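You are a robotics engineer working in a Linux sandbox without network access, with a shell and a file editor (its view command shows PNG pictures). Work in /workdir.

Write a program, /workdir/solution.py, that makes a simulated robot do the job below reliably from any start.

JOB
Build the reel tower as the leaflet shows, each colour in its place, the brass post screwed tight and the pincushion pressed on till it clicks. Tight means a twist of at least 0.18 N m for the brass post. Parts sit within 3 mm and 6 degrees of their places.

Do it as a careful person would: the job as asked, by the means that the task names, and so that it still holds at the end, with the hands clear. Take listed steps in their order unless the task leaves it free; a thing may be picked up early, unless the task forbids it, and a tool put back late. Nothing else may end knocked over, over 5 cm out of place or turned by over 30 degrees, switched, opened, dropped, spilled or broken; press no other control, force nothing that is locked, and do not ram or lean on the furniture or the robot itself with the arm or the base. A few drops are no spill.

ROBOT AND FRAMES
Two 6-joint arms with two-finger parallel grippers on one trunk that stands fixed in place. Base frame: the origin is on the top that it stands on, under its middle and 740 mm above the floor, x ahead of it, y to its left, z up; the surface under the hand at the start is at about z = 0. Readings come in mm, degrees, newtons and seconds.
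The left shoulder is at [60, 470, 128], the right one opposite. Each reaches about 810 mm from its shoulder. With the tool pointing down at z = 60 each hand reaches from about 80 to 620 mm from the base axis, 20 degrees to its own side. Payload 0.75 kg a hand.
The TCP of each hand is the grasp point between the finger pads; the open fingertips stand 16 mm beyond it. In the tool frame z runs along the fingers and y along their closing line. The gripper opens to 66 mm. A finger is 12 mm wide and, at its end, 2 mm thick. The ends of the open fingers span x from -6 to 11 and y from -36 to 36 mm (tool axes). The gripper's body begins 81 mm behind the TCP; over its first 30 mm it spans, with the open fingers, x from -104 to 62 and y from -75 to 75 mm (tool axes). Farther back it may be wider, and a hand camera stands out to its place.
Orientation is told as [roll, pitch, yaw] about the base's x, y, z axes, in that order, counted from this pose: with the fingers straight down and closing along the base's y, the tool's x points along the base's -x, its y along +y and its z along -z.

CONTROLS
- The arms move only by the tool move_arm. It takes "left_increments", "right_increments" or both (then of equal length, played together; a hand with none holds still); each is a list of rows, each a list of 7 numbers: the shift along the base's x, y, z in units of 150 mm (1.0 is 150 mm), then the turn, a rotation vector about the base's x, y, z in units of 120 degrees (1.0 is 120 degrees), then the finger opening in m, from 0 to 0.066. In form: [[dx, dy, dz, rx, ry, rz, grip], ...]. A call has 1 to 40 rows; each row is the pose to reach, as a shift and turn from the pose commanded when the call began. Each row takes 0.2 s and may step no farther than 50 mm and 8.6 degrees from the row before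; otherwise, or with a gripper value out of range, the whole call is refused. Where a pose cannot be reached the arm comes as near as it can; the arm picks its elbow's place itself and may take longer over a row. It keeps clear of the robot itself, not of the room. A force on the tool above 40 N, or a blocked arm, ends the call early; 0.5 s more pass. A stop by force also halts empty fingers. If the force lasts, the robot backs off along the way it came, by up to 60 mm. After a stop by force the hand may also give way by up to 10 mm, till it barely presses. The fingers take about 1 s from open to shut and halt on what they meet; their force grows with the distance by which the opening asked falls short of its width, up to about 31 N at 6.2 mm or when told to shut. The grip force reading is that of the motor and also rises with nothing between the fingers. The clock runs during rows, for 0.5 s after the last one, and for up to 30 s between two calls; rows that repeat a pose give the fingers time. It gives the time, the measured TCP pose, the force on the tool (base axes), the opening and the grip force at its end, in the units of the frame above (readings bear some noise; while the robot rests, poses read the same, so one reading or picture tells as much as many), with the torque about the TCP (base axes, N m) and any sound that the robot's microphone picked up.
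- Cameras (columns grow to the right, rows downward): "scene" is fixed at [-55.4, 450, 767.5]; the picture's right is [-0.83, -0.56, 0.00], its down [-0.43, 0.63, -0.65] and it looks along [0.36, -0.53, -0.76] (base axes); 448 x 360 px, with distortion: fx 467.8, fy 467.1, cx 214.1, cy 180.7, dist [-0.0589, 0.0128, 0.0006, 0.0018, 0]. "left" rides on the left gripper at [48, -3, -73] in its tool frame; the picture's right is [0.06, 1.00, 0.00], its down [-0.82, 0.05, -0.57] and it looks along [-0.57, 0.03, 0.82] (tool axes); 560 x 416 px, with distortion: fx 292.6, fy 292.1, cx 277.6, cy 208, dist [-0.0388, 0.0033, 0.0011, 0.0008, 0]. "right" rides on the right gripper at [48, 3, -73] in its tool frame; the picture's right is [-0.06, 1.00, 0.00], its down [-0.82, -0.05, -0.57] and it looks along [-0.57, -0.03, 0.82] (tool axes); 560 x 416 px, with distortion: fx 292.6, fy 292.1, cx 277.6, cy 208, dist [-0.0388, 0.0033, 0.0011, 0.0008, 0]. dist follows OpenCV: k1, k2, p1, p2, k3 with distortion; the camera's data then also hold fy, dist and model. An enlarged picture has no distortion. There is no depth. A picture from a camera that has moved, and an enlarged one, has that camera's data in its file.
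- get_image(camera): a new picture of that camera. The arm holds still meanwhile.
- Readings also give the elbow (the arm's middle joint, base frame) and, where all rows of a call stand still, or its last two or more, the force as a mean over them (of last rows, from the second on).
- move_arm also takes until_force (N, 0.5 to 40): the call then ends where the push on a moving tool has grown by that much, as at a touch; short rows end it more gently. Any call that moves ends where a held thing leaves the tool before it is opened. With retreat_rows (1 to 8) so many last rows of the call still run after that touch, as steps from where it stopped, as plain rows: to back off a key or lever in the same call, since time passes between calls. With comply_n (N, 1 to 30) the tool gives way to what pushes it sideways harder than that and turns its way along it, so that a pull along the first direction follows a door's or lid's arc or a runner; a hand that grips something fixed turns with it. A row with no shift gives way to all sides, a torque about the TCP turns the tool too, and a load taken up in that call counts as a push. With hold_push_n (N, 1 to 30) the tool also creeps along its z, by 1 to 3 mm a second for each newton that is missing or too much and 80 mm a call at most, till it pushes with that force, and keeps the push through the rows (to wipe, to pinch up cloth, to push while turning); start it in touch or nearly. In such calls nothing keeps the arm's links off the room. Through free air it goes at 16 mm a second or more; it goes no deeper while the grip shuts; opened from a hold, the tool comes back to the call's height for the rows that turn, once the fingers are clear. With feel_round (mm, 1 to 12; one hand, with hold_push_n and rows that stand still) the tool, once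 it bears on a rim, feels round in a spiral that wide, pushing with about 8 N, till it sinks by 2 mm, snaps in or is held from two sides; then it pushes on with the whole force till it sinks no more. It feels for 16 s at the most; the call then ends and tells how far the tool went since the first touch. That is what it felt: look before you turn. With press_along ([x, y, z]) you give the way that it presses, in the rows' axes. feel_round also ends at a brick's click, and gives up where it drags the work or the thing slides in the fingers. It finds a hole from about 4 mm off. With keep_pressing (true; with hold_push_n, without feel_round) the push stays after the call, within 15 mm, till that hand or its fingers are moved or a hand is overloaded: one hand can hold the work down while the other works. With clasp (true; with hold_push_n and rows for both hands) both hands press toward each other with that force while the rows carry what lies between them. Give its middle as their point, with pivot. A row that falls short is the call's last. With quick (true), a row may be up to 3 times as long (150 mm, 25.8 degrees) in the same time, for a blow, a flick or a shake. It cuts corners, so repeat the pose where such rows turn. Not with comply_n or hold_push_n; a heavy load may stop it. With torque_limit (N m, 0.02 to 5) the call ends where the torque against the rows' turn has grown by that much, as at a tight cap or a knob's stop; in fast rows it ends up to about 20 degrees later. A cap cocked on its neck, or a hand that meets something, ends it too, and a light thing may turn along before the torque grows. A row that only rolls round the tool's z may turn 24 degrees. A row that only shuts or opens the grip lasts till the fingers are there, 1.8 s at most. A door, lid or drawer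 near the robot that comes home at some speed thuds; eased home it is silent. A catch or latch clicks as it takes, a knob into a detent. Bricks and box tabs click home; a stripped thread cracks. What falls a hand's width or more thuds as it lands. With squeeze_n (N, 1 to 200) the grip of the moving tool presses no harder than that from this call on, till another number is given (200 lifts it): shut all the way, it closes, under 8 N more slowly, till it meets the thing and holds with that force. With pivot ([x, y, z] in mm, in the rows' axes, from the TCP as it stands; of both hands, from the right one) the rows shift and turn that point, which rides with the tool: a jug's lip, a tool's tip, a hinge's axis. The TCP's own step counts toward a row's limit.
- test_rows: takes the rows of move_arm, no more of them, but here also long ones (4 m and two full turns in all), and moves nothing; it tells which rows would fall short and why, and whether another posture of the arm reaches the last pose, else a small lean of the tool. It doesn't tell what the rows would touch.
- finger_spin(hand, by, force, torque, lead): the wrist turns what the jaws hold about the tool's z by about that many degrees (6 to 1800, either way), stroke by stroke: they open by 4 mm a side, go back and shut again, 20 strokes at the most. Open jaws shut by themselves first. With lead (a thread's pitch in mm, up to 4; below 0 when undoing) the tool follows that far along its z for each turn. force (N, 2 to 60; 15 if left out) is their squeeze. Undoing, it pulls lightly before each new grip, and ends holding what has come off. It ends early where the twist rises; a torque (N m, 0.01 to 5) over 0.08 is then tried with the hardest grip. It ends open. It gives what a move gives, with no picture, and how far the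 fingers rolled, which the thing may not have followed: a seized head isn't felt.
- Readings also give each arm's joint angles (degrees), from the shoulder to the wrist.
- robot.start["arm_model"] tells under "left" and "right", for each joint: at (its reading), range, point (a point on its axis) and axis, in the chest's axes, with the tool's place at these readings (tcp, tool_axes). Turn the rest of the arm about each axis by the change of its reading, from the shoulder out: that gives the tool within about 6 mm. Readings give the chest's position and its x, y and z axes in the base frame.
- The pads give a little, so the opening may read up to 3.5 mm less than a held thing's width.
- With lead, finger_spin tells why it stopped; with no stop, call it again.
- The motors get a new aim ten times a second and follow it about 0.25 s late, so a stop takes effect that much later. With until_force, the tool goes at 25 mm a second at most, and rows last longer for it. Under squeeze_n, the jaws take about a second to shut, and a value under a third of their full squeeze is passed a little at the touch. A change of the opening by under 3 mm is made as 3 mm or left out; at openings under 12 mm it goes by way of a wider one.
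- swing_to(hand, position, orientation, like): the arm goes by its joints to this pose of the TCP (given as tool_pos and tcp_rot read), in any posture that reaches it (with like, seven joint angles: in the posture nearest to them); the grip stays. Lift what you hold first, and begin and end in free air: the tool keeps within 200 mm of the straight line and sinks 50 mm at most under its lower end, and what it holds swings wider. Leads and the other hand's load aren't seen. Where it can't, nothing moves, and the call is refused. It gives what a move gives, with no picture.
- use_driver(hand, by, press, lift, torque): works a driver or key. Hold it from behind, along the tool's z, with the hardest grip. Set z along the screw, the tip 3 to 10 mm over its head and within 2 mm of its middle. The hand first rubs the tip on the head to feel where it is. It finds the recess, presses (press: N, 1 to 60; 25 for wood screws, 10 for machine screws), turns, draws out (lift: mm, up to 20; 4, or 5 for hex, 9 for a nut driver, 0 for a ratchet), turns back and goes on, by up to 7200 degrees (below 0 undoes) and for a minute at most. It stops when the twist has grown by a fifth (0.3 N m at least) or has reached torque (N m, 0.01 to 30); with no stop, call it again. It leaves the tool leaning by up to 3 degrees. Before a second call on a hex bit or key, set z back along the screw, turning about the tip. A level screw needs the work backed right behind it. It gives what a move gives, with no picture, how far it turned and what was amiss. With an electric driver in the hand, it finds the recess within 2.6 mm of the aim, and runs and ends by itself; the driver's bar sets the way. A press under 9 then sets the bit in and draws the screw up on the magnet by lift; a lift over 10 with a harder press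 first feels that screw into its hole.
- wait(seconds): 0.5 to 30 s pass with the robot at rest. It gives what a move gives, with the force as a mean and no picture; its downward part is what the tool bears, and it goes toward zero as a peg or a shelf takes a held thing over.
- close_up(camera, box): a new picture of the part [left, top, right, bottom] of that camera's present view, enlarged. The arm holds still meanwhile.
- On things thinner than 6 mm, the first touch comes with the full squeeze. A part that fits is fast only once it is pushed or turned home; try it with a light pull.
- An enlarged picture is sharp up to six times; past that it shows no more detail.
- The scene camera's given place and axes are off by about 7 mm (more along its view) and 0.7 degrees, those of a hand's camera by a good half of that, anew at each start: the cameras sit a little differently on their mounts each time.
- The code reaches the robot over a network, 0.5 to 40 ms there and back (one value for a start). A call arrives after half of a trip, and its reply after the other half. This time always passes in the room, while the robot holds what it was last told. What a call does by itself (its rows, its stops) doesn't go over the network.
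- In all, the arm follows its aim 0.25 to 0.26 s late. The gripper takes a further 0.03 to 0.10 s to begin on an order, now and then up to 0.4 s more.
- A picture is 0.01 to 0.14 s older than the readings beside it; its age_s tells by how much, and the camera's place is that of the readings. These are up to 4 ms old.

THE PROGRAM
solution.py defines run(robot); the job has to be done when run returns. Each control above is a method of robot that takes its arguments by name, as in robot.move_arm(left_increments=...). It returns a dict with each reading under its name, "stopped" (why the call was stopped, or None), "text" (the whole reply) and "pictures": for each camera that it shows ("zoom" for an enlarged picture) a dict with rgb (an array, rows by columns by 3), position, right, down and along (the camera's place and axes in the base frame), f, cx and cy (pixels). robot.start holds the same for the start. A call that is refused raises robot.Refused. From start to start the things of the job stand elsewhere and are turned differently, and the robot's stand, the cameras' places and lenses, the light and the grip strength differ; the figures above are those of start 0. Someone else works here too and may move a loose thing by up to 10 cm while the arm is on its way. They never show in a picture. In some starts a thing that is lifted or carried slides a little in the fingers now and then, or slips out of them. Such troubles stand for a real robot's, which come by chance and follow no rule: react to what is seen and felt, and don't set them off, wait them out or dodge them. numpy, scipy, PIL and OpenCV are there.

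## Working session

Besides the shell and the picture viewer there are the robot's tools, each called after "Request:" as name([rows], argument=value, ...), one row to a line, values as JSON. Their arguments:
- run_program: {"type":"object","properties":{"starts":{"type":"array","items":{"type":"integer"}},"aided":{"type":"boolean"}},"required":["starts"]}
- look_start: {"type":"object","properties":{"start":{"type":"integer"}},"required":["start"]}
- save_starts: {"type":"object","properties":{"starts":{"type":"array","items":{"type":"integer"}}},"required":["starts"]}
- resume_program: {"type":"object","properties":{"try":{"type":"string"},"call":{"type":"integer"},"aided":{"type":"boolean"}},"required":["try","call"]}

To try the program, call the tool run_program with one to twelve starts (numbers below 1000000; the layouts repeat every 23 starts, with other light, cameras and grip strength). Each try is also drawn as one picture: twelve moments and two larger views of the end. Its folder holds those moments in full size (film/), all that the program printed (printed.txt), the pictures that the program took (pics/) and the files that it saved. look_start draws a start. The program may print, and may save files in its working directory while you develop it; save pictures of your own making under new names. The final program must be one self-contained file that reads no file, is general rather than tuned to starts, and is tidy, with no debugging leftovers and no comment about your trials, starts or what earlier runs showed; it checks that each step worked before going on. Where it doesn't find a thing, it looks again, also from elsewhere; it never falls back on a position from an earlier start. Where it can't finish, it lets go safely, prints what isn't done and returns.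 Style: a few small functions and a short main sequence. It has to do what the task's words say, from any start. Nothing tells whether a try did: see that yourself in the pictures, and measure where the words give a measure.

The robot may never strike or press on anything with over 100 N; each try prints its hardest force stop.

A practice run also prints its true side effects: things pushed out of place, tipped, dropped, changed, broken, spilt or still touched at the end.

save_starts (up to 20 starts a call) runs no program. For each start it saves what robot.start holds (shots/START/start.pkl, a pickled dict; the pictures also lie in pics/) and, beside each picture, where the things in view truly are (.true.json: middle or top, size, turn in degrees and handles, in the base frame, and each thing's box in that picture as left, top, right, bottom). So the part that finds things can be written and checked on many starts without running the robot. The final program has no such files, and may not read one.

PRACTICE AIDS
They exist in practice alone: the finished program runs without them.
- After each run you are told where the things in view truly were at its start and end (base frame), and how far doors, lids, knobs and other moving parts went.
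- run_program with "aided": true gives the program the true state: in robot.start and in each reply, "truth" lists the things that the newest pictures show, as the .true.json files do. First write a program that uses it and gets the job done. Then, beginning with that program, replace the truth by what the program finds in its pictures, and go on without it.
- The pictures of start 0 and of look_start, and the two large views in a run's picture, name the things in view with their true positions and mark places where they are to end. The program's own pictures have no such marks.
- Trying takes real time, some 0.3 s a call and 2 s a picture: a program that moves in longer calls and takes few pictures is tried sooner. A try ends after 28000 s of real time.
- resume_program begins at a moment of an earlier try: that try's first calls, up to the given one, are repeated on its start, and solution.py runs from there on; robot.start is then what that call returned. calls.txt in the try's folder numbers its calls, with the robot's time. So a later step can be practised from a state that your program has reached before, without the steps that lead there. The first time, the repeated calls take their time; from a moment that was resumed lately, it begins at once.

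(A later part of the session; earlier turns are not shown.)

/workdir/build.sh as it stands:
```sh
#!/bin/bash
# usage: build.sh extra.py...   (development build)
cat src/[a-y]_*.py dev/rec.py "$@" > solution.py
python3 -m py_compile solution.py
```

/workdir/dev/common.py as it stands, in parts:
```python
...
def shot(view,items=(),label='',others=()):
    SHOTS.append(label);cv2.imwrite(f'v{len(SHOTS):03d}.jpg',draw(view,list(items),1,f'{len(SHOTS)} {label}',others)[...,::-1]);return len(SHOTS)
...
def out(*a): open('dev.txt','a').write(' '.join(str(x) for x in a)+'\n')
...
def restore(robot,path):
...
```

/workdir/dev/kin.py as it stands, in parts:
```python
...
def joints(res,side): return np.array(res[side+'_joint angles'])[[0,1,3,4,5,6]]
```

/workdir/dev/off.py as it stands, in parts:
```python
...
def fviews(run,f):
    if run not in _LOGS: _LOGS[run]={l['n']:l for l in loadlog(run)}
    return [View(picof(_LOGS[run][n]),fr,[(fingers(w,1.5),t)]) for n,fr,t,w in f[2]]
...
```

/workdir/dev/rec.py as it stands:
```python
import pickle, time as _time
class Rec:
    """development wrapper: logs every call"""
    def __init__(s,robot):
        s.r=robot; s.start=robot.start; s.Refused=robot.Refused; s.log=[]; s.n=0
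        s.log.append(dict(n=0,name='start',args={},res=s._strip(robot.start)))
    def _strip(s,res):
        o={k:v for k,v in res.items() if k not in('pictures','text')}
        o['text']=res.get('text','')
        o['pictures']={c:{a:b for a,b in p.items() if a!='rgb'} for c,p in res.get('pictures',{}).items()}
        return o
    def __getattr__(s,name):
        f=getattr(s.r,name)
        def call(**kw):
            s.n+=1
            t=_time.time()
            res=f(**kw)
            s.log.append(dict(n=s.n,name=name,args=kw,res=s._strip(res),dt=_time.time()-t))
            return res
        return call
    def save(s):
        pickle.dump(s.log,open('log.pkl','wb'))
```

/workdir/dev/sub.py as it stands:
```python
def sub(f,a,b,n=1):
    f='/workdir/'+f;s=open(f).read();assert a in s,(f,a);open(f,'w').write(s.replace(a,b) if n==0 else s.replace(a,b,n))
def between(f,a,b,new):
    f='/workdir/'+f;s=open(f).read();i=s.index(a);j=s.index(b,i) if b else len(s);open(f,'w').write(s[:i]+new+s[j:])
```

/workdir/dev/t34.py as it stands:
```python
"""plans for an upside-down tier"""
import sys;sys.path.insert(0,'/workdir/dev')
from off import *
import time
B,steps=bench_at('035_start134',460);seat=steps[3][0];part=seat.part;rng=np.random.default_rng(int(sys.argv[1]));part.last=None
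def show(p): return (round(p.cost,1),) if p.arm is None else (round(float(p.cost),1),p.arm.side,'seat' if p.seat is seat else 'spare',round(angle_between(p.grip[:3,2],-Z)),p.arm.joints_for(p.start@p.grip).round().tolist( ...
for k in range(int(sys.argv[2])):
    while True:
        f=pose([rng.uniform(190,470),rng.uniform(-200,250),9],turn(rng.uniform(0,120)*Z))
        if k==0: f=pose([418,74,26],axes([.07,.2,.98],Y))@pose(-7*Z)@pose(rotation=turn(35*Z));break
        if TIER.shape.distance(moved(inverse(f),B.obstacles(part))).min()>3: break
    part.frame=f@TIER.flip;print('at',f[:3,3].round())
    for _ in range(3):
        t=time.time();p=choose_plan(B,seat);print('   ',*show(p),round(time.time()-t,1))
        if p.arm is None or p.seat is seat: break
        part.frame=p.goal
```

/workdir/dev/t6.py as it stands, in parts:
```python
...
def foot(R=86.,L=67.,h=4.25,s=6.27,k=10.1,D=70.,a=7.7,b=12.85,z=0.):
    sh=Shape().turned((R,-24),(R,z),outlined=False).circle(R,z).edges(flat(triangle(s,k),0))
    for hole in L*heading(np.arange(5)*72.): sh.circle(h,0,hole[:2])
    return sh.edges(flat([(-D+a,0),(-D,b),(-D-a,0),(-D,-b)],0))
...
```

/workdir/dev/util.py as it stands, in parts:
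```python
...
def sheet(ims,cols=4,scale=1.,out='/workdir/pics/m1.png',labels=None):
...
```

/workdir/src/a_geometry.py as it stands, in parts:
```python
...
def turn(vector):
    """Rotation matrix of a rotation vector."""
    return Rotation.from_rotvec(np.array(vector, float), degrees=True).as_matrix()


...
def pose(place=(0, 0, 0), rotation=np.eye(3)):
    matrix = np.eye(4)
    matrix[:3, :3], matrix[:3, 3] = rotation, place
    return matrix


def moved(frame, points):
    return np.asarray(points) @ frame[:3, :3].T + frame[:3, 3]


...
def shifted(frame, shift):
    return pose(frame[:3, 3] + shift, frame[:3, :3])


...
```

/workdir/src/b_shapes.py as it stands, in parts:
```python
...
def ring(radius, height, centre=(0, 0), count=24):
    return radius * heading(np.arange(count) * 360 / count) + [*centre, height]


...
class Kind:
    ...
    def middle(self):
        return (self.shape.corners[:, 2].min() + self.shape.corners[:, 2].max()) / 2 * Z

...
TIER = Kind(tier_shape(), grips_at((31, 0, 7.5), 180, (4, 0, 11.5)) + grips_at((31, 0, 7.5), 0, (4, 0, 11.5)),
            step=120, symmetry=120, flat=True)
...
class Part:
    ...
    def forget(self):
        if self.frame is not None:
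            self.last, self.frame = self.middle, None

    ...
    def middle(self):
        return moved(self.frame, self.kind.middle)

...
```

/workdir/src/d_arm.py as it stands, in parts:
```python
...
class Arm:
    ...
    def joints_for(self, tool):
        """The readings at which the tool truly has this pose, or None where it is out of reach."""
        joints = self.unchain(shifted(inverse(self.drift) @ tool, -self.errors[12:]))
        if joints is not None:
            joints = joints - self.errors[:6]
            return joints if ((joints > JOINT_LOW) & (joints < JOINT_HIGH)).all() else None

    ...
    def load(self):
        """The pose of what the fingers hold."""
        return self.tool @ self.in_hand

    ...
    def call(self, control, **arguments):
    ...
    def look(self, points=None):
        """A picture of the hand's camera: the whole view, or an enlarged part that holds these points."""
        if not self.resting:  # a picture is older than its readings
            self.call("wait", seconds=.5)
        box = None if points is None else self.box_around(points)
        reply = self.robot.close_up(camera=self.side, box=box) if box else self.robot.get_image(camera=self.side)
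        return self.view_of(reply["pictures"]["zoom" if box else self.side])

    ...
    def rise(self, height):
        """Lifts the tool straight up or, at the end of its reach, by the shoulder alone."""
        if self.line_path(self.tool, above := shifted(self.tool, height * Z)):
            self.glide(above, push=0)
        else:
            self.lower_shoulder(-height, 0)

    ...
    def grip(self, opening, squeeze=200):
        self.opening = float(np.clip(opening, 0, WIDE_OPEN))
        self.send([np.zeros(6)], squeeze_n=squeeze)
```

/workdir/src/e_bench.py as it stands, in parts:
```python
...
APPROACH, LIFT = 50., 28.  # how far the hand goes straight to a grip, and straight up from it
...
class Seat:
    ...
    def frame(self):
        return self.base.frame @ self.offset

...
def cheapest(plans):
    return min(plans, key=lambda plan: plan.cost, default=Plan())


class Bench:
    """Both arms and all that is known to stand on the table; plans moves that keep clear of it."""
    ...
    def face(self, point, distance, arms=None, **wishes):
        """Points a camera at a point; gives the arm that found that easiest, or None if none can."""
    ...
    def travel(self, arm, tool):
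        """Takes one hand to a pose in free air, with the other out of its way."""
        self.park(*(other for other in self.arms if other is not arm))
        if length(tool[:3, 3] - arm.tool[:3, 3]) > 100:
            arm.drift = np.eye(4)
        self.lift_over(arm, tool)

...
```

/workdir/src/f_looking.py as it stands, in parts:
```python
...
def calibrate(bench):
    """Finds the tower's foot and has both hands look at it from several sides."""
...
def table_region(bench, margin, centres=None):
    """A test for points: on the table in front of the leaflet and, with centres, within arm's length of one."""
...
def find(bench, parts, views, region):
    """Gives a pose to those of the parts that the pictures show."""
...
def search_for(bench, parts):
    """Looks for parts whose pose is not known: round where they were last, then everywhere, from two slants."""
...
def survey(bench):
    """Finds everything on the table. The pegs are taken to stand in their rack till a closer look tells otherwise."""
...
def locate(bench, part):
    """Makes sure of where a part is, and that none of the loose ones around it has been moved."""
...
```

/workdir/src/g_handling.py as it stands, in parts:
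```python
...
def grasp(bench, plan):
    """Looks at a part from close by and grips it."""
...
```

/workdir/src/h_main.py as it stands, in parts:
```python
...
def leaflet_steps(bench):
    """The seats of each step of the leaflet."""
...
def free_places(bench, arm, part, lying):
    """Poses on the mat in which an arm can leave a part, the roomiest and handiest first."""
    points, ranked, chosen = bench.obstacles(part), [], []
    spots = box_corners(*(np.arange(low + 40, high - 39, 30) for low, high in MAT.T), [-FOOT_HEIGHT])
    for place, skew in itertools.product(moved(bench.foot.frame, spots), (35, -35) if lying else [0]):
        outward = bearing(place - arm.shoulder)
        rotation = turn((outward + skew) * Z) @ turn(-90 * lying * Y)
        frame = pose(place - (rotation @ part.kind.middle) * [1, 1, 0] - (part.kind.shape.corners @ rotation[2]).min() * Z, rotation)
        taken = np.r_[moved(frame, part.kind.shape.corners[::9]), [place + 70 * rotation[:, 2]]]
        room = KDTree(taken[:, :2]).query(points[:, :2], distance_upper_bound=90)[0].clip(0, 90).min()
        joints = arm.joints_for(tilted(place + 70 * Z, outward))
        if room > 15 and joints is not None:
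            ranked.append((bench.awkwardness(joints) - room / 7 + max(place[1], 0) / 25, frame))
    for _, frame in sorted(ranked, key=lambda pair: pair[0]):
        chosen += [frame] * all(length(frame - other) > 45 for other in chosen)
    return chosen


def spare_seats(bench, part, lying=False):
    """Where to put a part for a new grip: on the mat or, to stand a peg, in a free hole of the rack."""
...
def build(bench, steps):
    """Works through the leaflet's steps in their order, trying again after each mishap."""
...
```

```bash
cd /workdir && python3 - <<'EOF'
import sys;sys.path.insert(0,'dev')
from sub import *
f='src/h_main.py'
sub(f,'''    for place, skew in itertools.product(moved(bench.foot.frame, spots), (35, -35) if lying else [0]):
''','''    skews, sides = ((110, -110), (70, -70)) if part.kind is TIER else ((35, -35), [70])  # the tier is held from both sides
    for place, skew in itertools.product(moved(bench.foot.frame, spots), skews if lying else [0]):
''')
sub(f,'''[place + 70 * rotation[:, 2]]]''','''place + np.outer(sides, rotation[:, 2])]''')
EOF
(OMP_NUM_THREADS=1 timeout 500 python3 -u dev/t34.py 1 10 > /tmp/t34.txt 2>&1 &) ; OMP_NUM_THREADS=1 timeout 500 python3 -u dev/t34.py 0 10; sleep 20; cat /tmp/t34.txt
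```

```text
at [418.  73.  19.]
    45.0 right spare 124 [44.0, 45.0, 68.0, 48.0, 51.0, 103.0] [-35.0, -22.0, 149.0, 33.0, 69.0, -124.0] [245.0, -474.0, 43.0] [0.3, 0.9, 0.0] 9.3
    6.4 right seat 34 [36.0, 9.0, 131.0, -32.0, 91.0, -23.0] [54.0, -8.0, 126.0, 5.0, 29.0, -13.0] [303.0, -118.0, 108.0] [0.0, 0.0, 1.0] 0.1
at [452. 167.   9.]
    45.1 right spare 136 [59.0, 56.0, 49.0, 1.0, 32.0, -5.0] [-46.0, -13.0, 150.0, 39.0, 75.0, 39.0] [245.0, -474.0, 43.0] [0.3, 0.9, 0.0] 8.0
    6.4 right seat 34 [36.0, 9.0, 131.0, -32.0, 91.0, -23.0] [54.0, -8.0, 126.0, 5.0, 29.0, -13.0] [303.0, -118.0, 108.0] [0.0, 0.0, 1.0] 0.1
at [465. 108.   9.]
    46.4 left spare 134 [21.0, 37.0, 87.0, 58.0, 61.0, 67.0] [18.0, 23.0, 97.0, 52.0, 69.0, -114.0] [431.0, 199.0, 43.0] [-0.3, -1.0, 0.0] 13.3
    11.3 left seat 44 [52.0, 43.0, 64.0, -33.0, 102.0, -55.0] [69.0, 25.0, 85.0, -12.0, 28.0, 19.0] [303.0, -118.0, 108.0] [0.0, 0.0, 1.0] 0.1
at [456.   7.   9.]
    63.3 left spare 156 [40.0, 41.0, 70.0, 25.0, 56.0, 119.0] [11.0, 31.0, 99.0, 72.0, 79.0, -131.0] [431.0, 199.0, 43.0] [-0.3, -1.0, 0.0] 12.2
    11.3 left seat 44 [52.0, 43.0, 64.0, -33.0, 102.0, -55.0] [69.0, 25.0, 85.0, -12.0, 28.0, 19.0] [303.0, -118.0, 108.0] [0.0, 0.0, 1.0] 0.1
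at [450. 236.   9.]
    43.2 left spare 156 [45.0, 32.0, 86.0, -21.0, 72.0, -66.0] [11.0, 31.0, 99.0, 72.0, 79.0, -131.0] [431.0, 199.0, 43.0] [-0.3, -1.0, 0.0] 11.3
    11.3 left seat 44 [52.0, 43.0, 64.0, -33.0, 102.0, -55.0] [69.0, 25.0, 85.0, -12.0, 28.0, 19.0] [303.0, -118.0, 108.0] [0.0, 0.0, 1.0] 0.1
at [432. 242.   9.]
    43.9 left spare 144 [14.0, 11.0, 127.0, 64.0, 32.0, 77.0] [14.0, 26.0, 98.0, 62.0, 73.0, -122.0] [431.0, 199.0, 43.0] [-0.3, -1.0, 0.0] 11.5
    11.3 left seat 44 [52.0, 43.0, 64.0, -33.0, 102.0, -55.0] [69.0, 25.0, 85.0, -12.0, 28.0, 19.0] [303.0, -118.0, 108.0] [0.0, 0.0, 1.0] 0.1
at [415. 216.   9.]
    42.5 left spare 144 [18.0, 42.0, 72.0, 31.0, 91.0, 42.0] [14.0, 26.0, 98.0, 62.0, 73.0, -122.0] [431.0, 199.0, 43.0] [-0.3, -1.0, 0.0] 11.7
    11.3 left seat 44 [52.0, 43.0, 64.0, -33.0, 102.0, -55.0] [69.0, 25.0, 85.0, -12.0, 28.0, 19.0] [303.0, -118.0, 108.0] [0.0, 0.0, 1.0] 0.1
at [439. -98.   9.]
    inf 14.7
at [459. -34.   9.]
    inf 12.1
at [193. -36.   9.]
    43.9 right spare 156 [85.0, 43.0, 67.0, -19.0, 88.0, -43.0] [78.0, 9.0, 138.0, -61.0, 82.0, 149.0] [272.0, -314.0, 43.0] [0.8, -0.6, 0.0] 14.7
    6.5 right seat 34 [9.0, 18.0, 116.0, 32.0, 93.0, 29.0] [54.0, -8.0, 126.0, 5.0, 29.0, -13.0] [303.0, -118.0, 108.0] [0.0, 0.0, 1.0] 0.1
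at [418.  73.  19.]
    45.0 right spare 124 [44.0, 45.0, 68.0, 48.0, 51.0, 103.0] [-35.0, -22.0, 149.0, 33.0, 69.0, -124.0] [245.0, -474.0, 43.0] [0.3, 0.9, 0.0] 9.4
    6.4 right seat 34 [36.0, 9.0, 131.0, -32.0, 91.0, -23.0] [54.0, -8.0, 126.0, 5.0, 29.0, -13.0] [303.0, -118.0, 108.0] [0.0, 0.0, 1.0] 0.1
at [456. -60.   9.]
    49.7 right spare 156 [35.0, 43.0, 67.0, 23.0, 67.0, 94.0] [78.0, 9.0, 138.0, -61.0, 82.0, 149.0] [272.0, -314.0, 43.0] [0.8, -0.6, 0.0] 12.6
    6.5 right seat 34 [9.0, 18.0, 116.0, 32.0, 93.0, 29.0] [54.0, -8.0, 126.0, 5.0, 29.0, -13.0] [303.0, -118.0, 108.0] [0.0, 0.0, 1.0] 0.1
at [198. 139.   9.]
    34.2 left spare 144 [92.0, 15.0, 121.0, -40.0, 59.0, -57.0] [14.0, 26.0, 98.0, 62.0, 73.0, -122.0] [431.0, 199.0, 43.0] [-0.3, -1.0, 0.0] 16.4
    11.3 left seat 44 [52.0, 43.0, 64.0, -33.0, 102.0, -55.0] [69.0, 25.0, 85.0, -12.0, 28.0, 19.0] [303.0, -118.0, 108.0] [0.0, 0.0, 1.0] 0.1
at [459. 126.   9.]
    47.4 left spare 156 [50.0, 28.0, 92.0, -23.0, 50.0, 69.0] [11.0, 32.0, 99.0, 72.0, 79.0, 48.0] [431.0, 199.0, 43.0] [-0.3, -1.0, 0.0] 11.2
    11.3 left seat 44 [52.0, 43.0, 64.0, -33.0, 102.0, -55.0] [69.0, 25.0, 85.0, -12.0, 28.0, 19.0] [303.0, -118.0, 108.0] [0.0, 0.0, 1.0] 0.1
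at [201.  38.   9.]
    inf 17.2
at [431. 194.   9.]
    42.5 left spare 134 [13.0, 39.0, 83.0, 47.0, 81.0, 51.0] [18.0, 23.0, 97.0, 52.0, 69.0, -114.0] [431.0, 199.0, 43.0] [-0.3, -1.0, 0.0] 12.2
    11.3 left seat 44 [52.0, 43.0, 64.0, -33.0, 102.0, -55.0] [69.0, 25.0, 85.0, -12.0, 28.0, 19.0] [303.0, -118.0, 108.0] [0.0, 0.0, 1.0] 0.1
at [392. 176.   9.]
    42.3 left spare 134 [20.0, 45.0, 72.0, 40.0, 94.0, 44.0] [18.0, 23.0, 97.0, 52.0, 69.0, -114.0] [431.0, 199.0, 43.0] [-0.3, -1.0, 0.0] 14.9
    11.3 left seat 44 [52.0, 43.0, 64.0, -33.0, 102.0, -55.0] [69.0, 25.0, 85.0, -12.0, 28.0, 19.0] [303.0, -118.0, 108.0] [0.0, 0.0, 1.0] 0.1
at [441. -10.   9.]
    64.2 left spare 144 [36.0, 48.0, 62.0, 42.0, 65.0, 90.0] [14.0, 26.0, 98.0, 62.0, 73.0, -122.0] [431.0, 199.0, 43.0] [-0.3, -1.0, 0.0] 14.9
    11.3 left seat 44 [52.0, 43.0, 64.0, -33.0, 102.0, -55.0] [69.0, 25.0, 85.0, -12.0, 28.0, 19.0] [303.0, -118.0, 108.0] [0.0, 0.0, 1.0] 0.1
at [422. 198.   9.]
    42.9 left spare 134 [12.0, 27.0, 107.0, 59.0, 61.0, 54.0] [18.0, 23.0, 97.0, 52.0, 69.0, -114.0] [431.0, 199.0, 43.0] [-0.3, -1.0, 0.0] 12.0
    11.3 left seat 44 [52.0, 43.0, 64.0, -33.0, 102.0, -55.0] [69.0, 25.0, 85.0, -12.0, 28.0, 19.0] [303.0, -118.0, 108.0] [0.0, 0.0, 1.0] 0.1
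at [469. -91.   9.]
    49.8 right spare 156 [33.0, 34.0, 83.0, 23.0, 53.0, 107.0] [78.0, 9.0, 138.0, -61.0, 82.0, 149.0] [272.0, -314.0, 43.0] [0.8, -0.6, 0.0] 13.1
    6.5 right seat 34 [9.0, 18.0, 116.0, 32.0, 93.0, 29.0] [54.0, -8.0, 126.0, 5.0, 29.0, -13.0] [303.0, -118.0, 108.0] [0.0, 0.0, 1.0] 0.1
```

```bash
cd /workdir && grep -l restore dev/*.py; cat > dev/r1.py <<'EOF'
_note=note
class Halt(Exception): pass
def note(what,*a):
    _note(what,*a)
    if what=='step' and a[2].part.name=='brass post': raise Halt
def body(robot):
    B,steps=restore(robot,'/workdir/runs/035_start134/ck460.pkl')
    try: build(B,steps)
    except Halt: print('halted')
EOF
./build.sh dev/common.py dev/r1.py
```

```text
dev/common.py
dev/exp10.py
dev/exp11.py
```

Request:
resume_program(try="035_start134", call=460)

```text
start 134: the program ran to its end; ended at 711 s after 80 calls; force stops 0; side effects: none; picture: runs/036_start134/film.png
truly, at the start (base frame, mm): reel peg middle [255.0, 200.0, 40.0], turned -90.0 degrees; silk reel middle [448.0, -115.0, 31.0], turned 51.0 degrees; reel peg middle [255.0, 152.0, 40.0], turned -90.0 degrees; silk reel middle [161.0, -143.0, 22.0], turned -88.0 degrees; reel peg middle [255.0, 104.0, 40.0], turned -90.0 degrees; silk reel middle [330.0, -502.0, 31.0], turned 93.0 degrees; reel peg middle [255.0, 56.0, 40.0], turned -90.0 degrees; silk reel middle [198.0, -473.0, 31.0], turned 12.0 degrees; reel peg middle [310.0, 200.0, 40.0], turned -90.0 degrees; silk reel middle [250.0, -345.0, 31.0], turned 164.0 degrees; reel peg middle [310.0, 152.0, 40.0], turned -90.0 degrees; silk reel middle [320.0, -433.0, 31.0], turned -163.0 degrees; reel peg middle [310.0, 104.0, 40.0], turned -90.0 degrees; silk reel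 middle [262.0, -244.0, 31.0], turned -127.0 degrees; reel peg middle [310.0, 56.0, 40.0], turned -90.0 degrees; silk reel middle [355.0, -245.0, 31.0], turned -22.0 degrees
truly, at the end (base frame, mm): silk reel middle [245.0, -81.0, 55.0], turned 66.0 degrees; reel peg middle [367.0, -120.0, 50.0], turned -124.0 degrees; silk reel middle [321.0, -55.0, 55.0], turned -105.0 degrees; reel peg middle [321.0, -183.0, 50.0], turned -123.0 degrees; silk reel middle [367.0, -120.0, 55.0], turned 138.0 degrees; reel peg middle [255.0, 56.0, 40.0], turned -90.0 degrees; silk reel middle [320.0, -183.0, 55.0], turned 72.0 degrees; silk reel middle [245.0, -160.0, 55.0], turned -166.0 degrees; reel peg middle [245.0, -159.0, 50.0], turned -5.0 degrees; silk reel middle [320.0, -433.0, 31.0], turned -163.0 degrees; reel peg middle [310.0, 104.0, 40.0], turned -90.0 degrees; silk reel middle [262.0, -244.0, 31.0], turned -127.0 degrees; reel peg middle [310.0, 56.0, 40.0], turned -90.0 degrees; silk reel middle [355.0, -245.0, 31.0], turned -22.0 degrees; tower column middle [301.0, -120.0, 78.0], turned -90.0 degrees; upper tier middle [296.0, -128.0, 115.0], turned 151.0 degrees
Trying again: the tier shows its underside.
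halted
```

```bash
cd /workdir && cut -c1-190 runs/036_start134/dev.txt; python3 - <<'EOF'
import sys,glob;sys.path.insert(0,'dev')
from util import *
sheet(sorted(glob.glob('runs/036_start134/v*.jpg'))[2:18],4,.6)
EOF
```

```text
== tier try 1 # 460 t 613.1 cpu 0
   found tier 0.51 [418.  73.  26.] [0.07 0.18 0.98]
   v1,v2 inspect tier 0.42 [ 0.4  0.  -0.  -0.7  0.1 -0.2]
  plan  tier 13.4 left 24 [ 33.  28.  96.  48.  47. -84.] [68. 36. 59. -1. 63.  7.] at [418.  73.  26.] [0.07 0.2  0.98]
   v3 tier 0.73 [ 0.1 -0.2 -0.1  0.1  0.  -0. ]
TROUBLE the tier shows its underside
== tier try 2 # 476 t 631.9 cpu 2
   v4,v5 inspect tier 0.73 [-0.1  0.1  0.1 -0.1 -0.   0. ]
  plan  tier 43.4 left 156 [32. 28. 97. 49. 47. 94.] [  11.   31.   99.   72.   79. -131.] at [418.  73.  26.] [-0.07 -0.2  -0.98]
   v6 tier 1.00 [-0.3 -0.2 -0.2  0.   0.  -0. ]
   gripped # 498 t 659.0 F [-4.9, 1.7, 0.4] w 29.5 31.5  
   v7 tier 0.96 [-1.   0.3 -0.5 -0.  -0.2 -0.2]
   home 2 left -0.8 # 506 t 672.0 F [0.7, 0.7, 3.3] w 29.5 31.9  
== tier try 3 # 509 t 675.2 cpu 14
   v8,v9 inspect tier 0.60 [ 1.1  1.8 -0.7 -0.   0.1 -0.1]
  plan  tier 11.0 left 44 [ 52.  43.  64. -33. 102. -55.] [ 69.  25.  85. -12.  28.  19.] at [430. 194.  42.] [-0.29 -0.96  0.  ]
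   v10 tier 1.00 [ 0.2 -0.6 -0.5  0.   0.   0. ]
   gripped # 522 t 692.0 F [3.8, -4.7, -0.2] w 29.3 32.1  
   v11 foot 0.96 [ 0.1  0.6 -0.2  0.   0.  -0. ]
   v12 tier 0.98 [ 0.6  0.9  0.  -0.   0.  -0.3]
   v13 column 0.86 [0.2 0.3 0.5 0.1 0.1 0.7]
    line [-0.21 -0.6 ] 3.7
   push 0 sunk 7.2 off [ 0.6  0.4 -7.2] # 531 t 704.0 F [-1.3, 3.7, 0.8] w 29.3 32.5  
   home 0 left -0.2 # 532 t 705.0 F [0.5, -1.2, 2.1] w 29.3 31.4  
   v14 tier 0.88 [ 0.  -0.1 -0.  -0.1  0.1 -0. ]
   given way 0.0 True
   v15 tier 0.92 [ 0.4 -0.6  0.  -0.1 -0.1 -0.1]
== brass post try 0 # 540 t 711.3 cpu 16
END cpu 16
```

View /workdir/pics/m1.png

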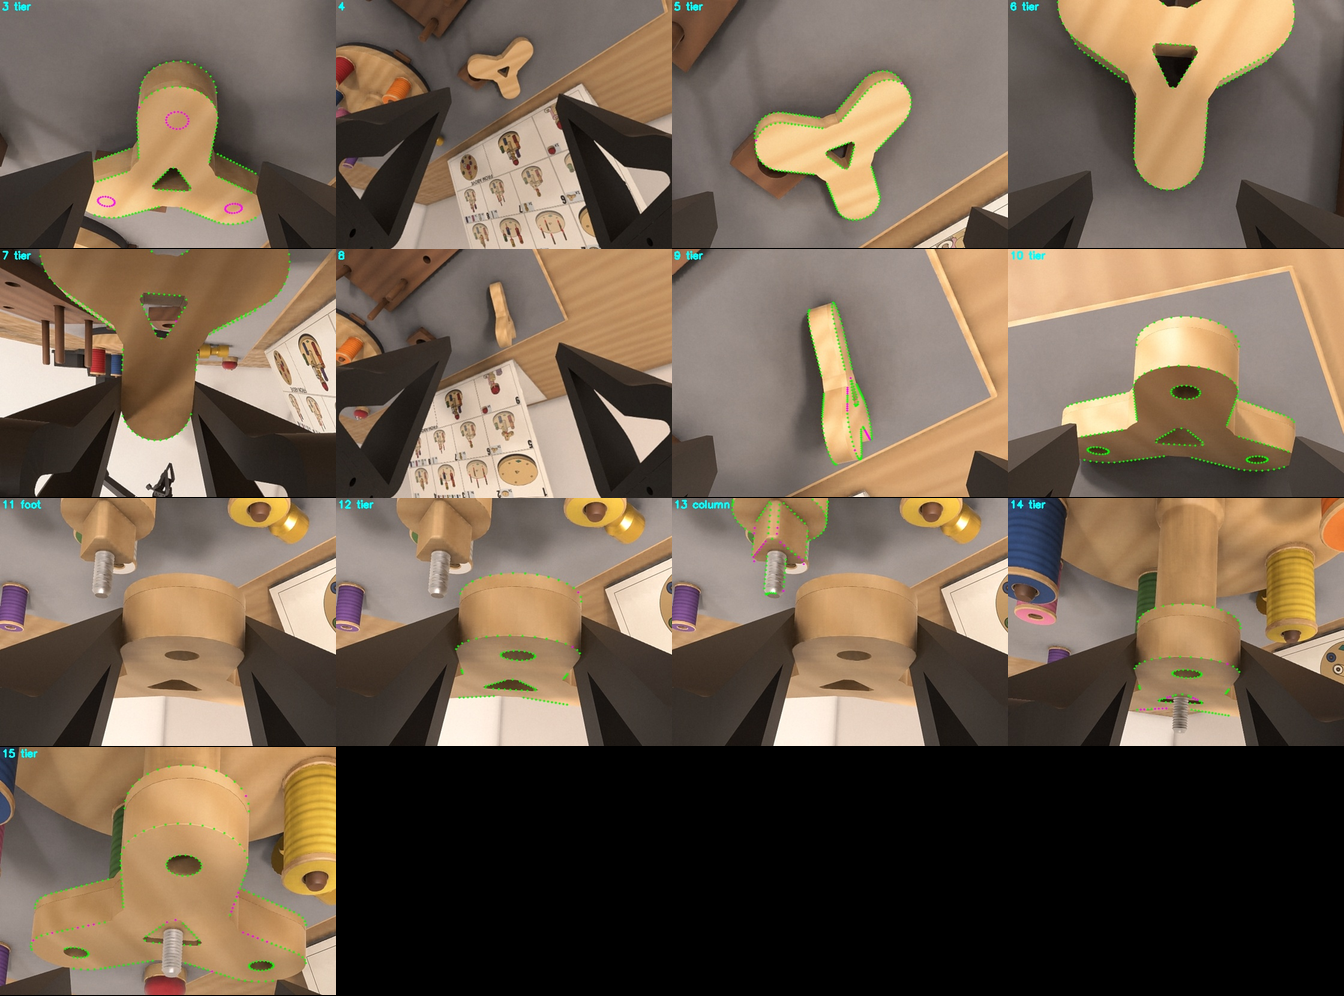

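```bash
cd /workdir
cat > dev/r2.py <<'EOF'
def body(robot):
    B=Bench(robot);steps=leaflet_steps(B);calibrate(B);survey(B);seat=steps[-1][0];part=seat.part;rng=np.random.default_rng(int(B.right.joints[0]*1000)%999)
    for k in range(3):
        note('step',B,steps,seat);locate(B,part)
        plan=cheapest(B.plan(s) for s in spare_seats(B,part)[k:k+3]);arm=plan.arm;grasp(B,plan);arm.rise(LIFT)
        tool=shifted(plan.goal@plan.grip,rng.uniform(110,190)*Z)@pose(rotation=turn(rng.uniform(-25,25)*Y))
        if arm.joints_for(tool) is None: tool=shifted(plan.goal@plan.grip,120*Z)
        B.travel(arm,tool);part.frame=arm.load;out('drop from',part.middle.round(),part.frame[:3,2]);arm.grip(66);arm.held=None;arm.call('wait',seconds=8);part.forget()
        t=robot.get_image(camera='scene').get('truth');t=t['things'] if isinstance(t,dict) else t
        T=[x for x in t if 'cushion' in x['name']];out('truth',T)
        if not T: break
        m=np.array(T[0]['middle'],float);m=m*1000 if abs(m).max()<2 else m;V=[]
        for tilt,sw in (-15,0),(25,70):
            a=B.face(m,270,tilt=tilt,swing=sw)
            if a: V+=[a.look(),a.look(m+ring(45,0))];shot(V[-2]);shot(V[-1])
        pickle.dump((m,[(v.n,v.frame,v.occluders[0][1],v.w,v.grey) for v in V]),open(f'drop{k}.pkl','wb'))
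        note('step',B,steps,seat)
        search_for(B,[part]) if False else find(B,[part],V[::2],table_region(B,60,m[None]))
        out('found as',None if part.frame is None else (part.middle.round(),part.frame[:3,2]));part.last=None
        if part.frame is None: break
EOF
./build.sh dev/common.py dev/r2.py; python3 -c "
import json,glob
t=json.load(open(sorted(glob.glob('shots/*/pics/*scene*.true.json'))[0]));print(str(t)[:600])"
```

```text
{'time_s': 0.0, 'things': [{'name': 'reel peg', 'centre': [255.0, 200.0, 40.0], 'size': [8.0, 8.0, 62.0], 'yaw': -90.0, 'tilt': 0, 'foot_top_z': [9.0, 71.0], 'box': [145, 270, 153, 287]}, {'name': 'silk reel', 'centre': [428.0, -194.0, 31.0], 'size': [26.0, 26.0, 44.0], 'yaw': -130.0, 'tilt': 0, 'foot_top_z': [9.0, 53.0], 'box': [194, 108, 206, 129]}, {'name': 'reel peg', 'centre': [255.0, 152.0, 40.0], 'size': [8.0, 8.0, 62.0], 'yaw': -90.0, 'tilt': 0, 'foot_top_z': [9.0, 71.0], 'box': [163, 250, 170, 268]}, {'name': 'silk reel', 'centre': [136.0, -147.0, 13.0], 'size': [26.0, 26.0, 44.0], 'y
```

```bash
cd /workdir && python3 - <<'EOF'
import sys;sys.path.insert(0,'dev')
from sub import *
sub('dev/r2.py',"m=np.array(T[0]['middle'],float);m=m*1000 if abs(m).max()<2 else m;V=[]","m=np.array(T[0]['centre'],float);V=[]")
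sub('dev/r2.py',"""t=robot.get_image(camera='scene').get('truth');t=t['things'] if isinstance(t,dict) else t
        T=[x for x in t if 'cushion' in x['name']];out('truth',T)""","""T=[]
        for cam in ('scene',arm.side):
            t=robot.get_image(camera=cam).get('truth') or [];t=t['things'] if isinstance(t,dict) else t
            T+=[x for x in t if 'cushion' in x['name']]
        out('truth',T[:1])""")
EOF
./build.sh dev/common.py dev/r2.py
```

```text
(no output)
```

Request:
run_program(starts=[1,2,5,7,9,12], aided=true)

```text
start 1: the program ran to its end; ended at 232 s after 135 calls; force stops 0; side effects: none; picture: runs/037_start1/film.png
truly, at the start (base frame, mm): reel peg middle [255.0, 300.0, 40.0], turned -90.0 degrees; silk reel middle [495.0, -46.0, 31.0], turned -34.0 degrees; reel peg middle [255.0, 252.0, 40.0], turned -90.0 degrees; silk reel middle [275.0, -458.0, 13.0], turned -177.0 degrees; reel peg middle [255.0, 204.0, 40.0], turned -90.0 degrees; silk reel middle [450.0, -296.0, 31.0], turned 123.0 degrees; reel peg middle [255.0, 156.0, 40.0], turned -90.0 degrees; silk reel middle [240.0, 122.0, 31.0], turned 64.0 degrees; reel peg middle [310.0, 300.0, 40.0], turned -90.0 degrees; silk reel middle [192.0, -406.0, 31.0], turned 66.0 degrees; reel peg middle [310.0, 252.0, 40.0], turned -90.0 degrees; silk reel middle [315.0, -286.0, 31.0], turned -90.0 degrees; reel peg middle [310.0, 204.0, 40.0], turned -90.0 degrees; silk reel middle [243.0, -276.0, 31.0], turned -23.0 degrees; reel peg middle [310.0, 156.0, 40.0], turned -90.0 degrees; silk reel middle [299.0, 100.0, 31.0], turned -38.0 degrees
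truly, at the end (base frame, mm): reel peg middle [255.0, 300.0, 40.0], turned -90.0 degrees; silk reel middle [495.0, -46.0, 31.0], turned -34.0 degrees; reel peg middle [255.0, 252.0, 40.0], turned -90.0 degrees; silk reel middle [275.0, -458.0, 13.0], turned -177.0 degrees; reel peg middle [255.0, 204.0, 40.0], turned -90.0 degrees; silk reel middle [450.0, -296.0, 31.0], turned 123.0 degrees; reel peg middle [255.0, 156.0, 40.0], turned -90.0 degrees; silk reel middle [240.0, 122.0, 31.0], turned 64.0 degrees; reel peg middle [310.0, 300.0, 40.0], turned -90.0 degrees; silk reel middle [192.0, -406.0, 31.0], turned 66.0 degrees; reel peg middle [310.0, 252.0, 40.0], turned -90.0 degrees; silk reel middle [315.0, -286.0, 31.0], turned -90.0 degrees; reel peg middle [310.0, 204.0, 40.0], turned -90.0 degrees; silk reel middle [243.0, -276.0, 31.0], turned -23.0 degrees; reel peg middle [310.0, 156.0, 40.0], turned -90.0 degrees; silk reel middle [299.0, 100.0, 31.0], turned -38.0 degrees

start 2: the program ran to its end; ended at 238 s after 131 calls; force stops 0; side effects: none; picture: runs/037_start2/film.png
truly, at the start (base frame, mm): reel peg middle [255.0, 200.0, 40.0], turned -90.0 degrees; silk reel middle [285.0, -3.0, 31.0], turned 35.0 degrees; reel peg middle [255.0, 152.0, 40.0], turned -90.0 degrees; reel peg middle [255.0, 104.0, 40.0], turned -90.0 degrees; silk reel middle [385.0, -482.0, 31.0], turned -14.0 degrees; reel peg middle [255.0, 56.0, 40.0], turned -90.0 degrees; reel peg middle [310.0, 200.0, 40.0], turned -90.0 degrees; silk reel middle [217.0, -438.0, 31.0], turned -172.0 degrees; reel peg middle [310.0, 152.0, 40.0], turned -90.0 degrees; silk reel middle [418.0, -390.0, 31.0], turned 55.0 degrees; reel peg middle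 [310.0, 104.0, 40.0], turned -90.0 degrees; silk reel middle [220.0, -502.0, 31.0], turned 28.0 degrees; reel peg middle [310.0, 56.0, 40.0], turned -90.0 degrees; silk reel middle [470.0, -282.0, 31.0], turned -18.0 degrees; tower column middle [417.0, -72.0, 67.0], turned -2.0 degrees; upper tier middle [311.0, 279.0, 14.0], turned 78.0 degrees
truly, at the end (base frame, mm): reel peg middle [255.0, 200.0, 40.0], turned -90.0 degrees; silk reel middle [285.0, -3.0, 31.0], turned 35.0 degrees; reel peg middle [255.0, 152.0, 40.0], turned -90.0 degrees; silk reel middle [131.0, -243.0, 13.0], turned -83.0 degrees; reel peg middle [255.0, 104.0, 40.0], turned -90.0 degrees; silk reel middle [385.0, -482.0, 31.0], turned -14.0 degrees; reel peg middle [255.0, 56.0, 40.0], turned -90.0 degrees; silk reel middle [179.0, -73.0, 31.0], turned -30.0 degrees; reel peg middle [310.0, 200.0, 40.0], turned -90.0 degrees; silk reel middle [215.0, -439.0, 31.0], turned -174.0 degrees; reel peg middle [310.0, 152.0, 40.0], turned -90.0 degrees; silk reel middle [346.0, -329.0, 31.0], turned 29.0 degrees; reel peg middle [310.0, 104.0, 40.0], turned -90.0 degrees; silk reel middle [220.0, -502.0, 31.0], turned 28.0 degrees; reel peg middle [310.0, 56.0, 40.0], turned -90.0 degrees; silk reel middle [470.0, -282.0, 31.0], turned -18.0 degrees

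start 5: the program ran to its end; ended at 225 s after 127 calls; force stops 0; side effects: none; picture: runs/037_start5/film.png
truly, at the start (base frame, mm): reel peg middle [255.0, 200.0, 40.0], turned -90.0 degrees; silk reel middle [427.0, -233.0, 31.0], turned 34.0 degrees; reel peg middle [255.0, 152.0, 40.0], turned -90.0 degrees; reel peg middle [255.0, 104.0, 40.0], turned -90.0 degrees; silk reel middle [372.0, -546.0, 13.0], turned 2.0 degrees; reel peg middle [255.0, 56.0, 40.0], turned -90.0 degrees; silk reel middle [161.0, -323.0, 22.0], turned 165.0 degrees; reel peg middle [310.0, 200.0, 40.0], turned -90.0 degrees; silk reel middle [136.0, -232.0, 13.0], turned -85.0 degrees; reel peg middle [310.0, 152.0, 40.0], turned -90.0 degrees; silk reel middle [403.0, -429.0, 31.0], turned -159.0 degrees; reel peg middle [310.0, 104.0, 40.0], turned -90.0 degrees; silk reel middle [259.0, -502.0, 31.0], turned -178.0 degrees; reel peg middle [310.0, 56.0, 40.0], turned -90.0 degrees; silk reel middle [490.0, -247.0, 31.0], turned -16.0 degrees; tower column middle [445.0, 30.0, 67.0], turned 130.0 degrees
truly, at the end (base frame, mm): reel peg middle [255.0, 200.0, 40.0], turned -90.0 degrees; silk reel middle [427.0, -233.0, 31.0], turned 34.0 degrees; reel peg middle [255.0, 152.0, 40.0], turned -90.0 degrees; silk reel middle [203.0, -483.0, 31.0], turned 75.0 degrees; reel peg middle [255.0, 104.0, 40.0], turned -90.0 degrees; silk reel middle [372.0, -546.0, 13.0], turned 2.0 degrees; reel peg middle [255.0, 56.0, 40.0], turned -90.0 degrees; silk reel middle [161.0, -323.0, 22.0], turned 165.0 degrees; reel peg middle [310.0, 200.0, 40.0], turned -90.0 degrees; silk reel middle [136.0, -232.0, 13.0], turned -85.0 degrees; reel peg middle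 [310.0, 152.0, 40.0], turned -90.0 degrees; silk reel middle [403.0, -429.0, 31.0], turned -159.0 degrees; reel peg middle [310.0, 104.0, 40.0], turned -90.0 degrees; silk reel middle [259.0, -502.0, 31.0], turned -178.0 degrees; reel peg middle [310.0, 56.0, 40.0], turned -90.0 degrees; silk reel middle [490.0, -247.0, 31.0], turned -16.0 degrees

start 7: the program ran to its end; ended at 242 s after 151 calls; force stops 0; side effects: none; picture: runs/037_start7/film.png
truly, at the start (base frame, mm): reel peg middle [255.0, 250.0, 40.0], turned -90.0 degrees; silk reel middle [332.0, -259.0, 31.0], turned -99.0 degrees; reel peg middle [255.0, 202.0, 40.0], turned -90.0 degrees; silk reel middle [176.0, -27.0, 31.0], turned 150.0 degrees; reel peg middle [255.0, 154.0, 40.0], turned -90.0 degrees; silk reel middle [299.0, -484.0, 13.0], turned -2.0 degrees; reel peg middle [255.0, 106.0, 40.0], turned -90.0 degrees; reel peg middle [310.0, 250.0, 40.0], turned -90.0 degrees; silk reel middle [178.0, -224.0, 31.0], turned -145.0 degrees; reel peg middle [310.0, 202.0, 40.0], turned -90.0 degrees; silk reel middle [441.0, -410.0, 31.0], turned -175.0 degrees; reel peg middle [310.0, 154.0, 40.0], turned -90.0 degrees; silk reel middle [162.0, -145.0, 22.0], turned -87.0 degrees; reel peg middle [310.0, 106.0, 40.0], turned -90.0 degrees; silk reel middle [433.0, -57.0, 31.0], turned 124.0 degrees; tower column middle [424.0, -188.0, 67.0], turned 137.0 degrees
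truly, at the end (base frame, mm): reel peg middle [255.0, 250.0, 40.0], turned -90.0 degrees; silk reel middle [332.0, -259.0, 31.0], turned -99.0 degrees; reel peg middle [255.0, 202.0, 40.0], turned -90.0 degrees; silk reel middle [176.0, -27.0, 31.0], turned 150.0 degrees; reel peg middle [255.0, 154.0, 40.0], turned -90.0 degrees; silk reel middle [299.0, -484.0, 13.0], turned -2.0 degrees; reel peg middle [255.0, 106.0, 40.0], turned -90.0 degrees; silk reel middle [197.0, -289.0, 31.0], turned 28.0 degrees; reel peg middle [310.0, 250.0, 40.0], turned -90.0 degrees; silk reel middle [178.0, -224.0, 31.0], turned -145.0 degrees; reel peg middle [310.0, 202.0, 40.0], turned -90.0 degrees; silk reel middle [441.0, -410.0, 31.0], turned -175.0 degrees; reel peg middle [310.0, 154.0, 40.0], turned -90.0 degrees; silk reel middle [162.0, -145.0, 22.0], turned -87.0 degrees; reel peg middle [310.0, 106.0, 40.0], turned -90.0 degrees; silk reel middle [433.0, -57.0, 31.0], turned 124.0 degrees

start 9: the program ran to its end; ended at 344 s after 206 calls; force stops 0; side effects: none; picture: runs/037_start9/film.png
truly, at the start (base frame, mm): reel peg middle [255.0, 300.0, 40.0], turned -90.0 degrees; silk reel middle [486.0, -217.0, 31.0], turned 179.0 degrees; reel peg middle [255.0, 252.0, 40.0], turned -90.0 degrees; silk reel middle [221.0, -301.0, 31.0], turned -173.0 degrees; reel peg middle [255.0, 204.0, 40.0], turned -90.0 degrees; silk reel middle [333.0, -424.0, 22.0], turned 177.0 degrees; silk reel middle [244.0, 106.0, 31.0], turned 45.0 degrees; reel peg middle [310.0, 300.0, 40.0], turned -90.0 degrees; silk reel middle [128.0, -302.0, 13.0], turned -95.0 degrees; reel peg middle [310.0, 252.0, 40.0], turned -90.0 degrees; silk reel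 middle [489.0, -301.0, 31.0], turned 131.0 degrees; reel peg middle [310.0, 204.0, 40.0], turned -90.0 degrees; silk reel middle [192.0, -370.0, 31.0], turned 77.0 degrees; reel peg middle [310.0, 156.0, 40.0], turned -90.0 degrees; silk reel middle [420.0, -33.0, 31.0], turned 46.0 degrees; tower column middle [436.0, 115.0, 67.0], turned 151.0 degrees
truly, at the end (base frame, mm): reel peg middle [255.0, 300.0, 40.0], turned -90.0 degrees; silk reel middle [486.0, -217.0, 31.0], turned 179.0 degrees; reel peg middle [255.0, 252.0, 40.0], turned -90.0 degrees; silk reel middle [221.0, -301.0, 31.0], turned -173.0 degrees; reel peg middle [255.0, 204.0, 40.0], turned -90.0 degrees; silk reel middle [333.0, -424.0, 22.0], turned 177.0 degrees; reel peg middle [255.0, 156.0, 40.0], turned -90.0 degrees; silk reel middle [244.0, 106.0, 31.0], turned 45.0 degrees; reel peg middle [310.0, 300.0, 40.0], turned -90.0 degrees; silk reel middle [128.0, -302.0, 13.0], turned -95.0 degrees; reel peg middle [310.0, 252.0, 40.0], turned -90.0 degrees; silk reel middle [489.0, -301.0, 31.0], turned 131.0 degrees; reel peg middle [310.0, 204.0, 40.0], turned -90.0 degrees; silk reel middle [192.0, -370.0, 31.0], turned 77.0 degrees; reel peg middle [310.0, 156.0, 40.0], turned -90.0 degrees; silk reel middle [420.0, -33.0, 31.0], turned 46.0 degrees

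start 12: the program ran to its end; ended at 249 s after 138 calls; force stops 0; side effects: none; picture: runs/037_start12/film.png
truly, at the start (base frame, mm): reel peg middle [255.0, 200.0, 40.0], turned -90.0 degrees; silk reel middle [315.0, -328.0, 31.0], turned -90.0 degrees; reel peg middle [255.0, 152.0, 40.0], turned -90.0 degrees; reel peg middle [255.0, 104.0, 40.0], turned -90.0 degrees; silk reel middle [369.0, -382.0, 31.0], turned -115.0 degrees; reel peg middle [255.0, 56.0, 40.0], turned -90.0 degrees; silk reel middle [248.0, -249.0, 31.0], turned -54.0 degrees; reel peg middle [310.0, 200.0, 40.0], turned -90.0 degrees; silk reel middle [207.0, -349.0, 31.0], turned 98.0 degrees; reel peg middle [310.0, 152.0, 40.0], turned -90.0 degrees; silk reel middle [467.0, -405.0, 31.0], turned -107.0 degrees; reel peg middle [310.0, 104.0, 40.0], turned -90.0 degrees; silk reel middle [184.0, -408.0, 31.0], turned 8.0 degrees; reel peg middle [310.0, 56.0, 40.0], turned -90.0 degrees; silk reel middle [432.0, -133.0, 31.0], turned 149.0 degrees; tower column middle [494.0, 13.0, 67.0], turned -146.0 degrees
truly, at the end (base frame, mm): reel peg middle [255.0, 200.0, 40.0], turned -90.0 degrees; silk reel middle [315.0, -328.0, 31.0], turned -90.0 degrees; reel peg middle [255.0, 152.0, 40.0], turned -90.0 degrees; silk reel middle [149.0, -316.0, 13.0], turned -89.0 degrees; reel peg middle [255.0, 104.0, 40.0], turned -90.0 degrees; silk reel middle [369.0, -382.0, 31.0], turned -115.0 degrees; reel peg middle [255.0, 56.0, 40.0], turned -90.0 degrees; silk reel middle [248.0, -249.0, 31.0], turned -54.0 degrees; reel peg middle [310.0, 200.0, 40.0], turned -90.0 degrees; silk reel middle [207.0, -348.0, 31.0], turned 98.0 degrees; reel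 peg middle [310.0, 152.0, 40.0], turned -90.0 degrees; silk reel middle [467.0, -405.0, 31.0], turned -107.0 degrees; reel peg middle [310.0, 104.0, 40.0], turned -90.0 degrees; silk reel middle [184.0, -408.0, 31.0], turned 9.0 degrees; reel peg middle [310.0, 56.0, 40.0], turned -90.0 degrees; silk reel middle [432.0, -133.0, 31.0], turned 149.0 degrees
```

```bash
cd /workdir && grep -h "^drop\|^truth\|^found as\|Error" runs/037_*/dev.txt | cut -c1-200; python3 - <<'EOF'
import sys,glob,pickle;sys.path.insert(0,'dev')
from off import *
ims=[]
for f in sorted(glob.glob('runs/037_*/drop*.pkl')):
    run=f.split('/')[1];m,V=pickle.load(open(f,'rb'));V=fviews(run,(0,0,[v[:4] for v in V]))
    ims+=[v.rgb for v in V[1::2]]
sheet(ims,4,.55)
EOF
```

```text
drop from [ 328. -186.  193.] [-0.21 -0.22  0.95]
truth []
drop from [ 274. -476.  183.] [ 0.22 -0.    0.98]
truth []
drop from [ 307. -322.  209.] [0.19 0.12 0.97]
truth []
drop from [ 399. -320.  159.] [-0.01 -0.01  1.  ]
truth []
drop from [ 391. -334.  152.] [-0.12 -0.05  0.99]
truth []
drop from [ 222. -186.  208.] [-0.19 -0.34  0.92]
truth []Traceback (most recent call last):
  File "<stdin>", line 7, in <module>
  File "/workdir/dev/util.py", line 40, in sheet
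    w=max(i.width for i in ims);h=max(i.height for i in ims)
ValueError: max() iterable argument is empty
```

View /workdir/pics/m1.png

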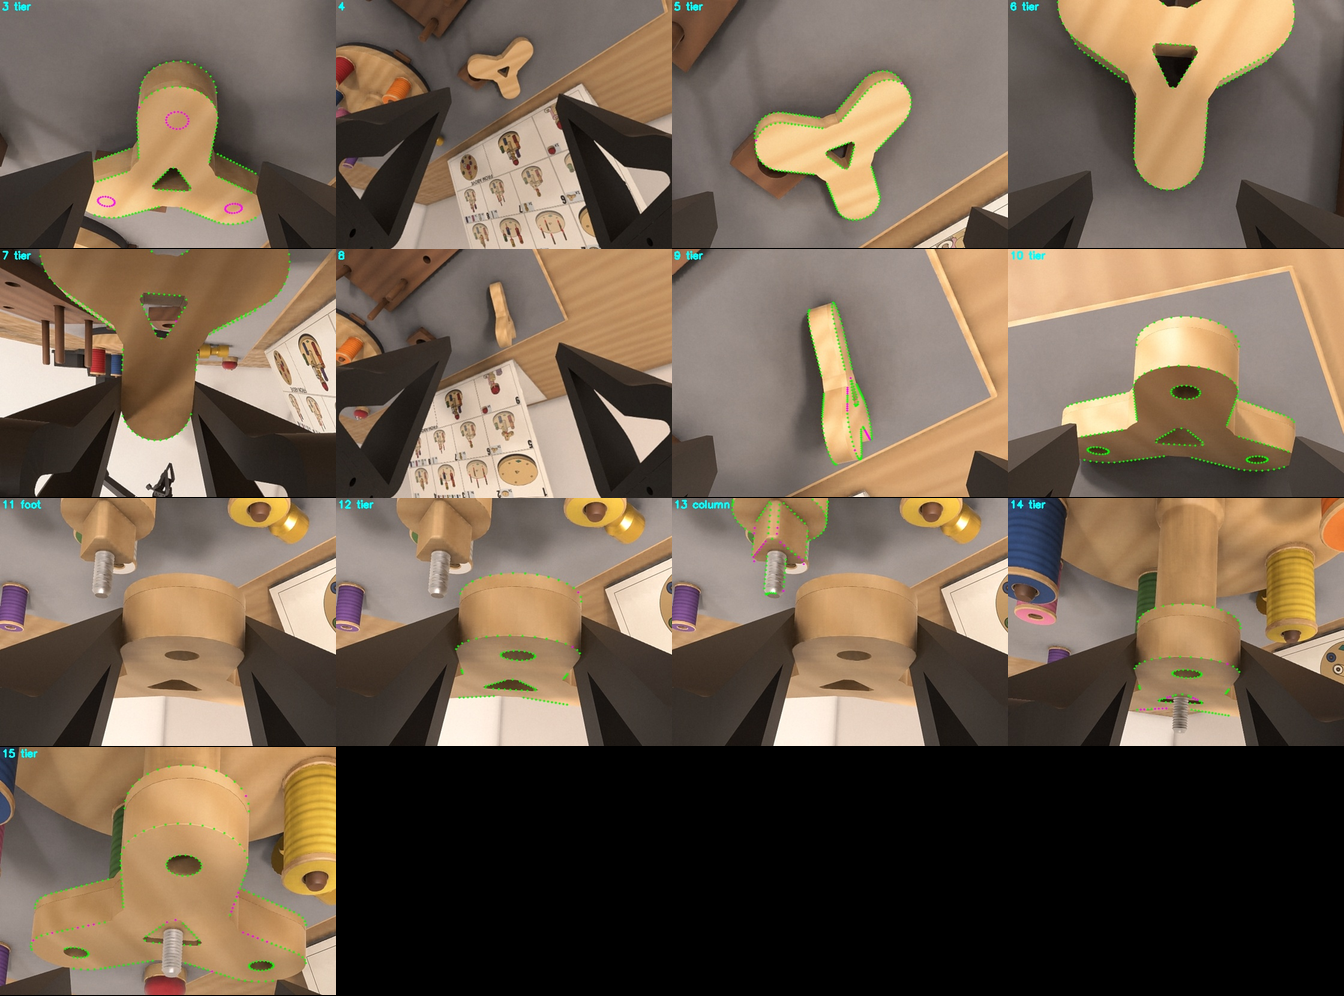

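```bash
cd /workdir && python3 - <<'EOF'
import sys,glob,pickle;sys.path.insert(0,'dev')
from util import *
ims=[]
for d in sorted(glob.glob('runs/037_*')):
    f=sorted(glob.glob(d+'/pics/*.png'),key=lambda f:int(f.split('/')[-1].split('_')[0]));ims+=f[-2:]
sheet(ims,4,.65)
EOF
```

```text
(no output)
```

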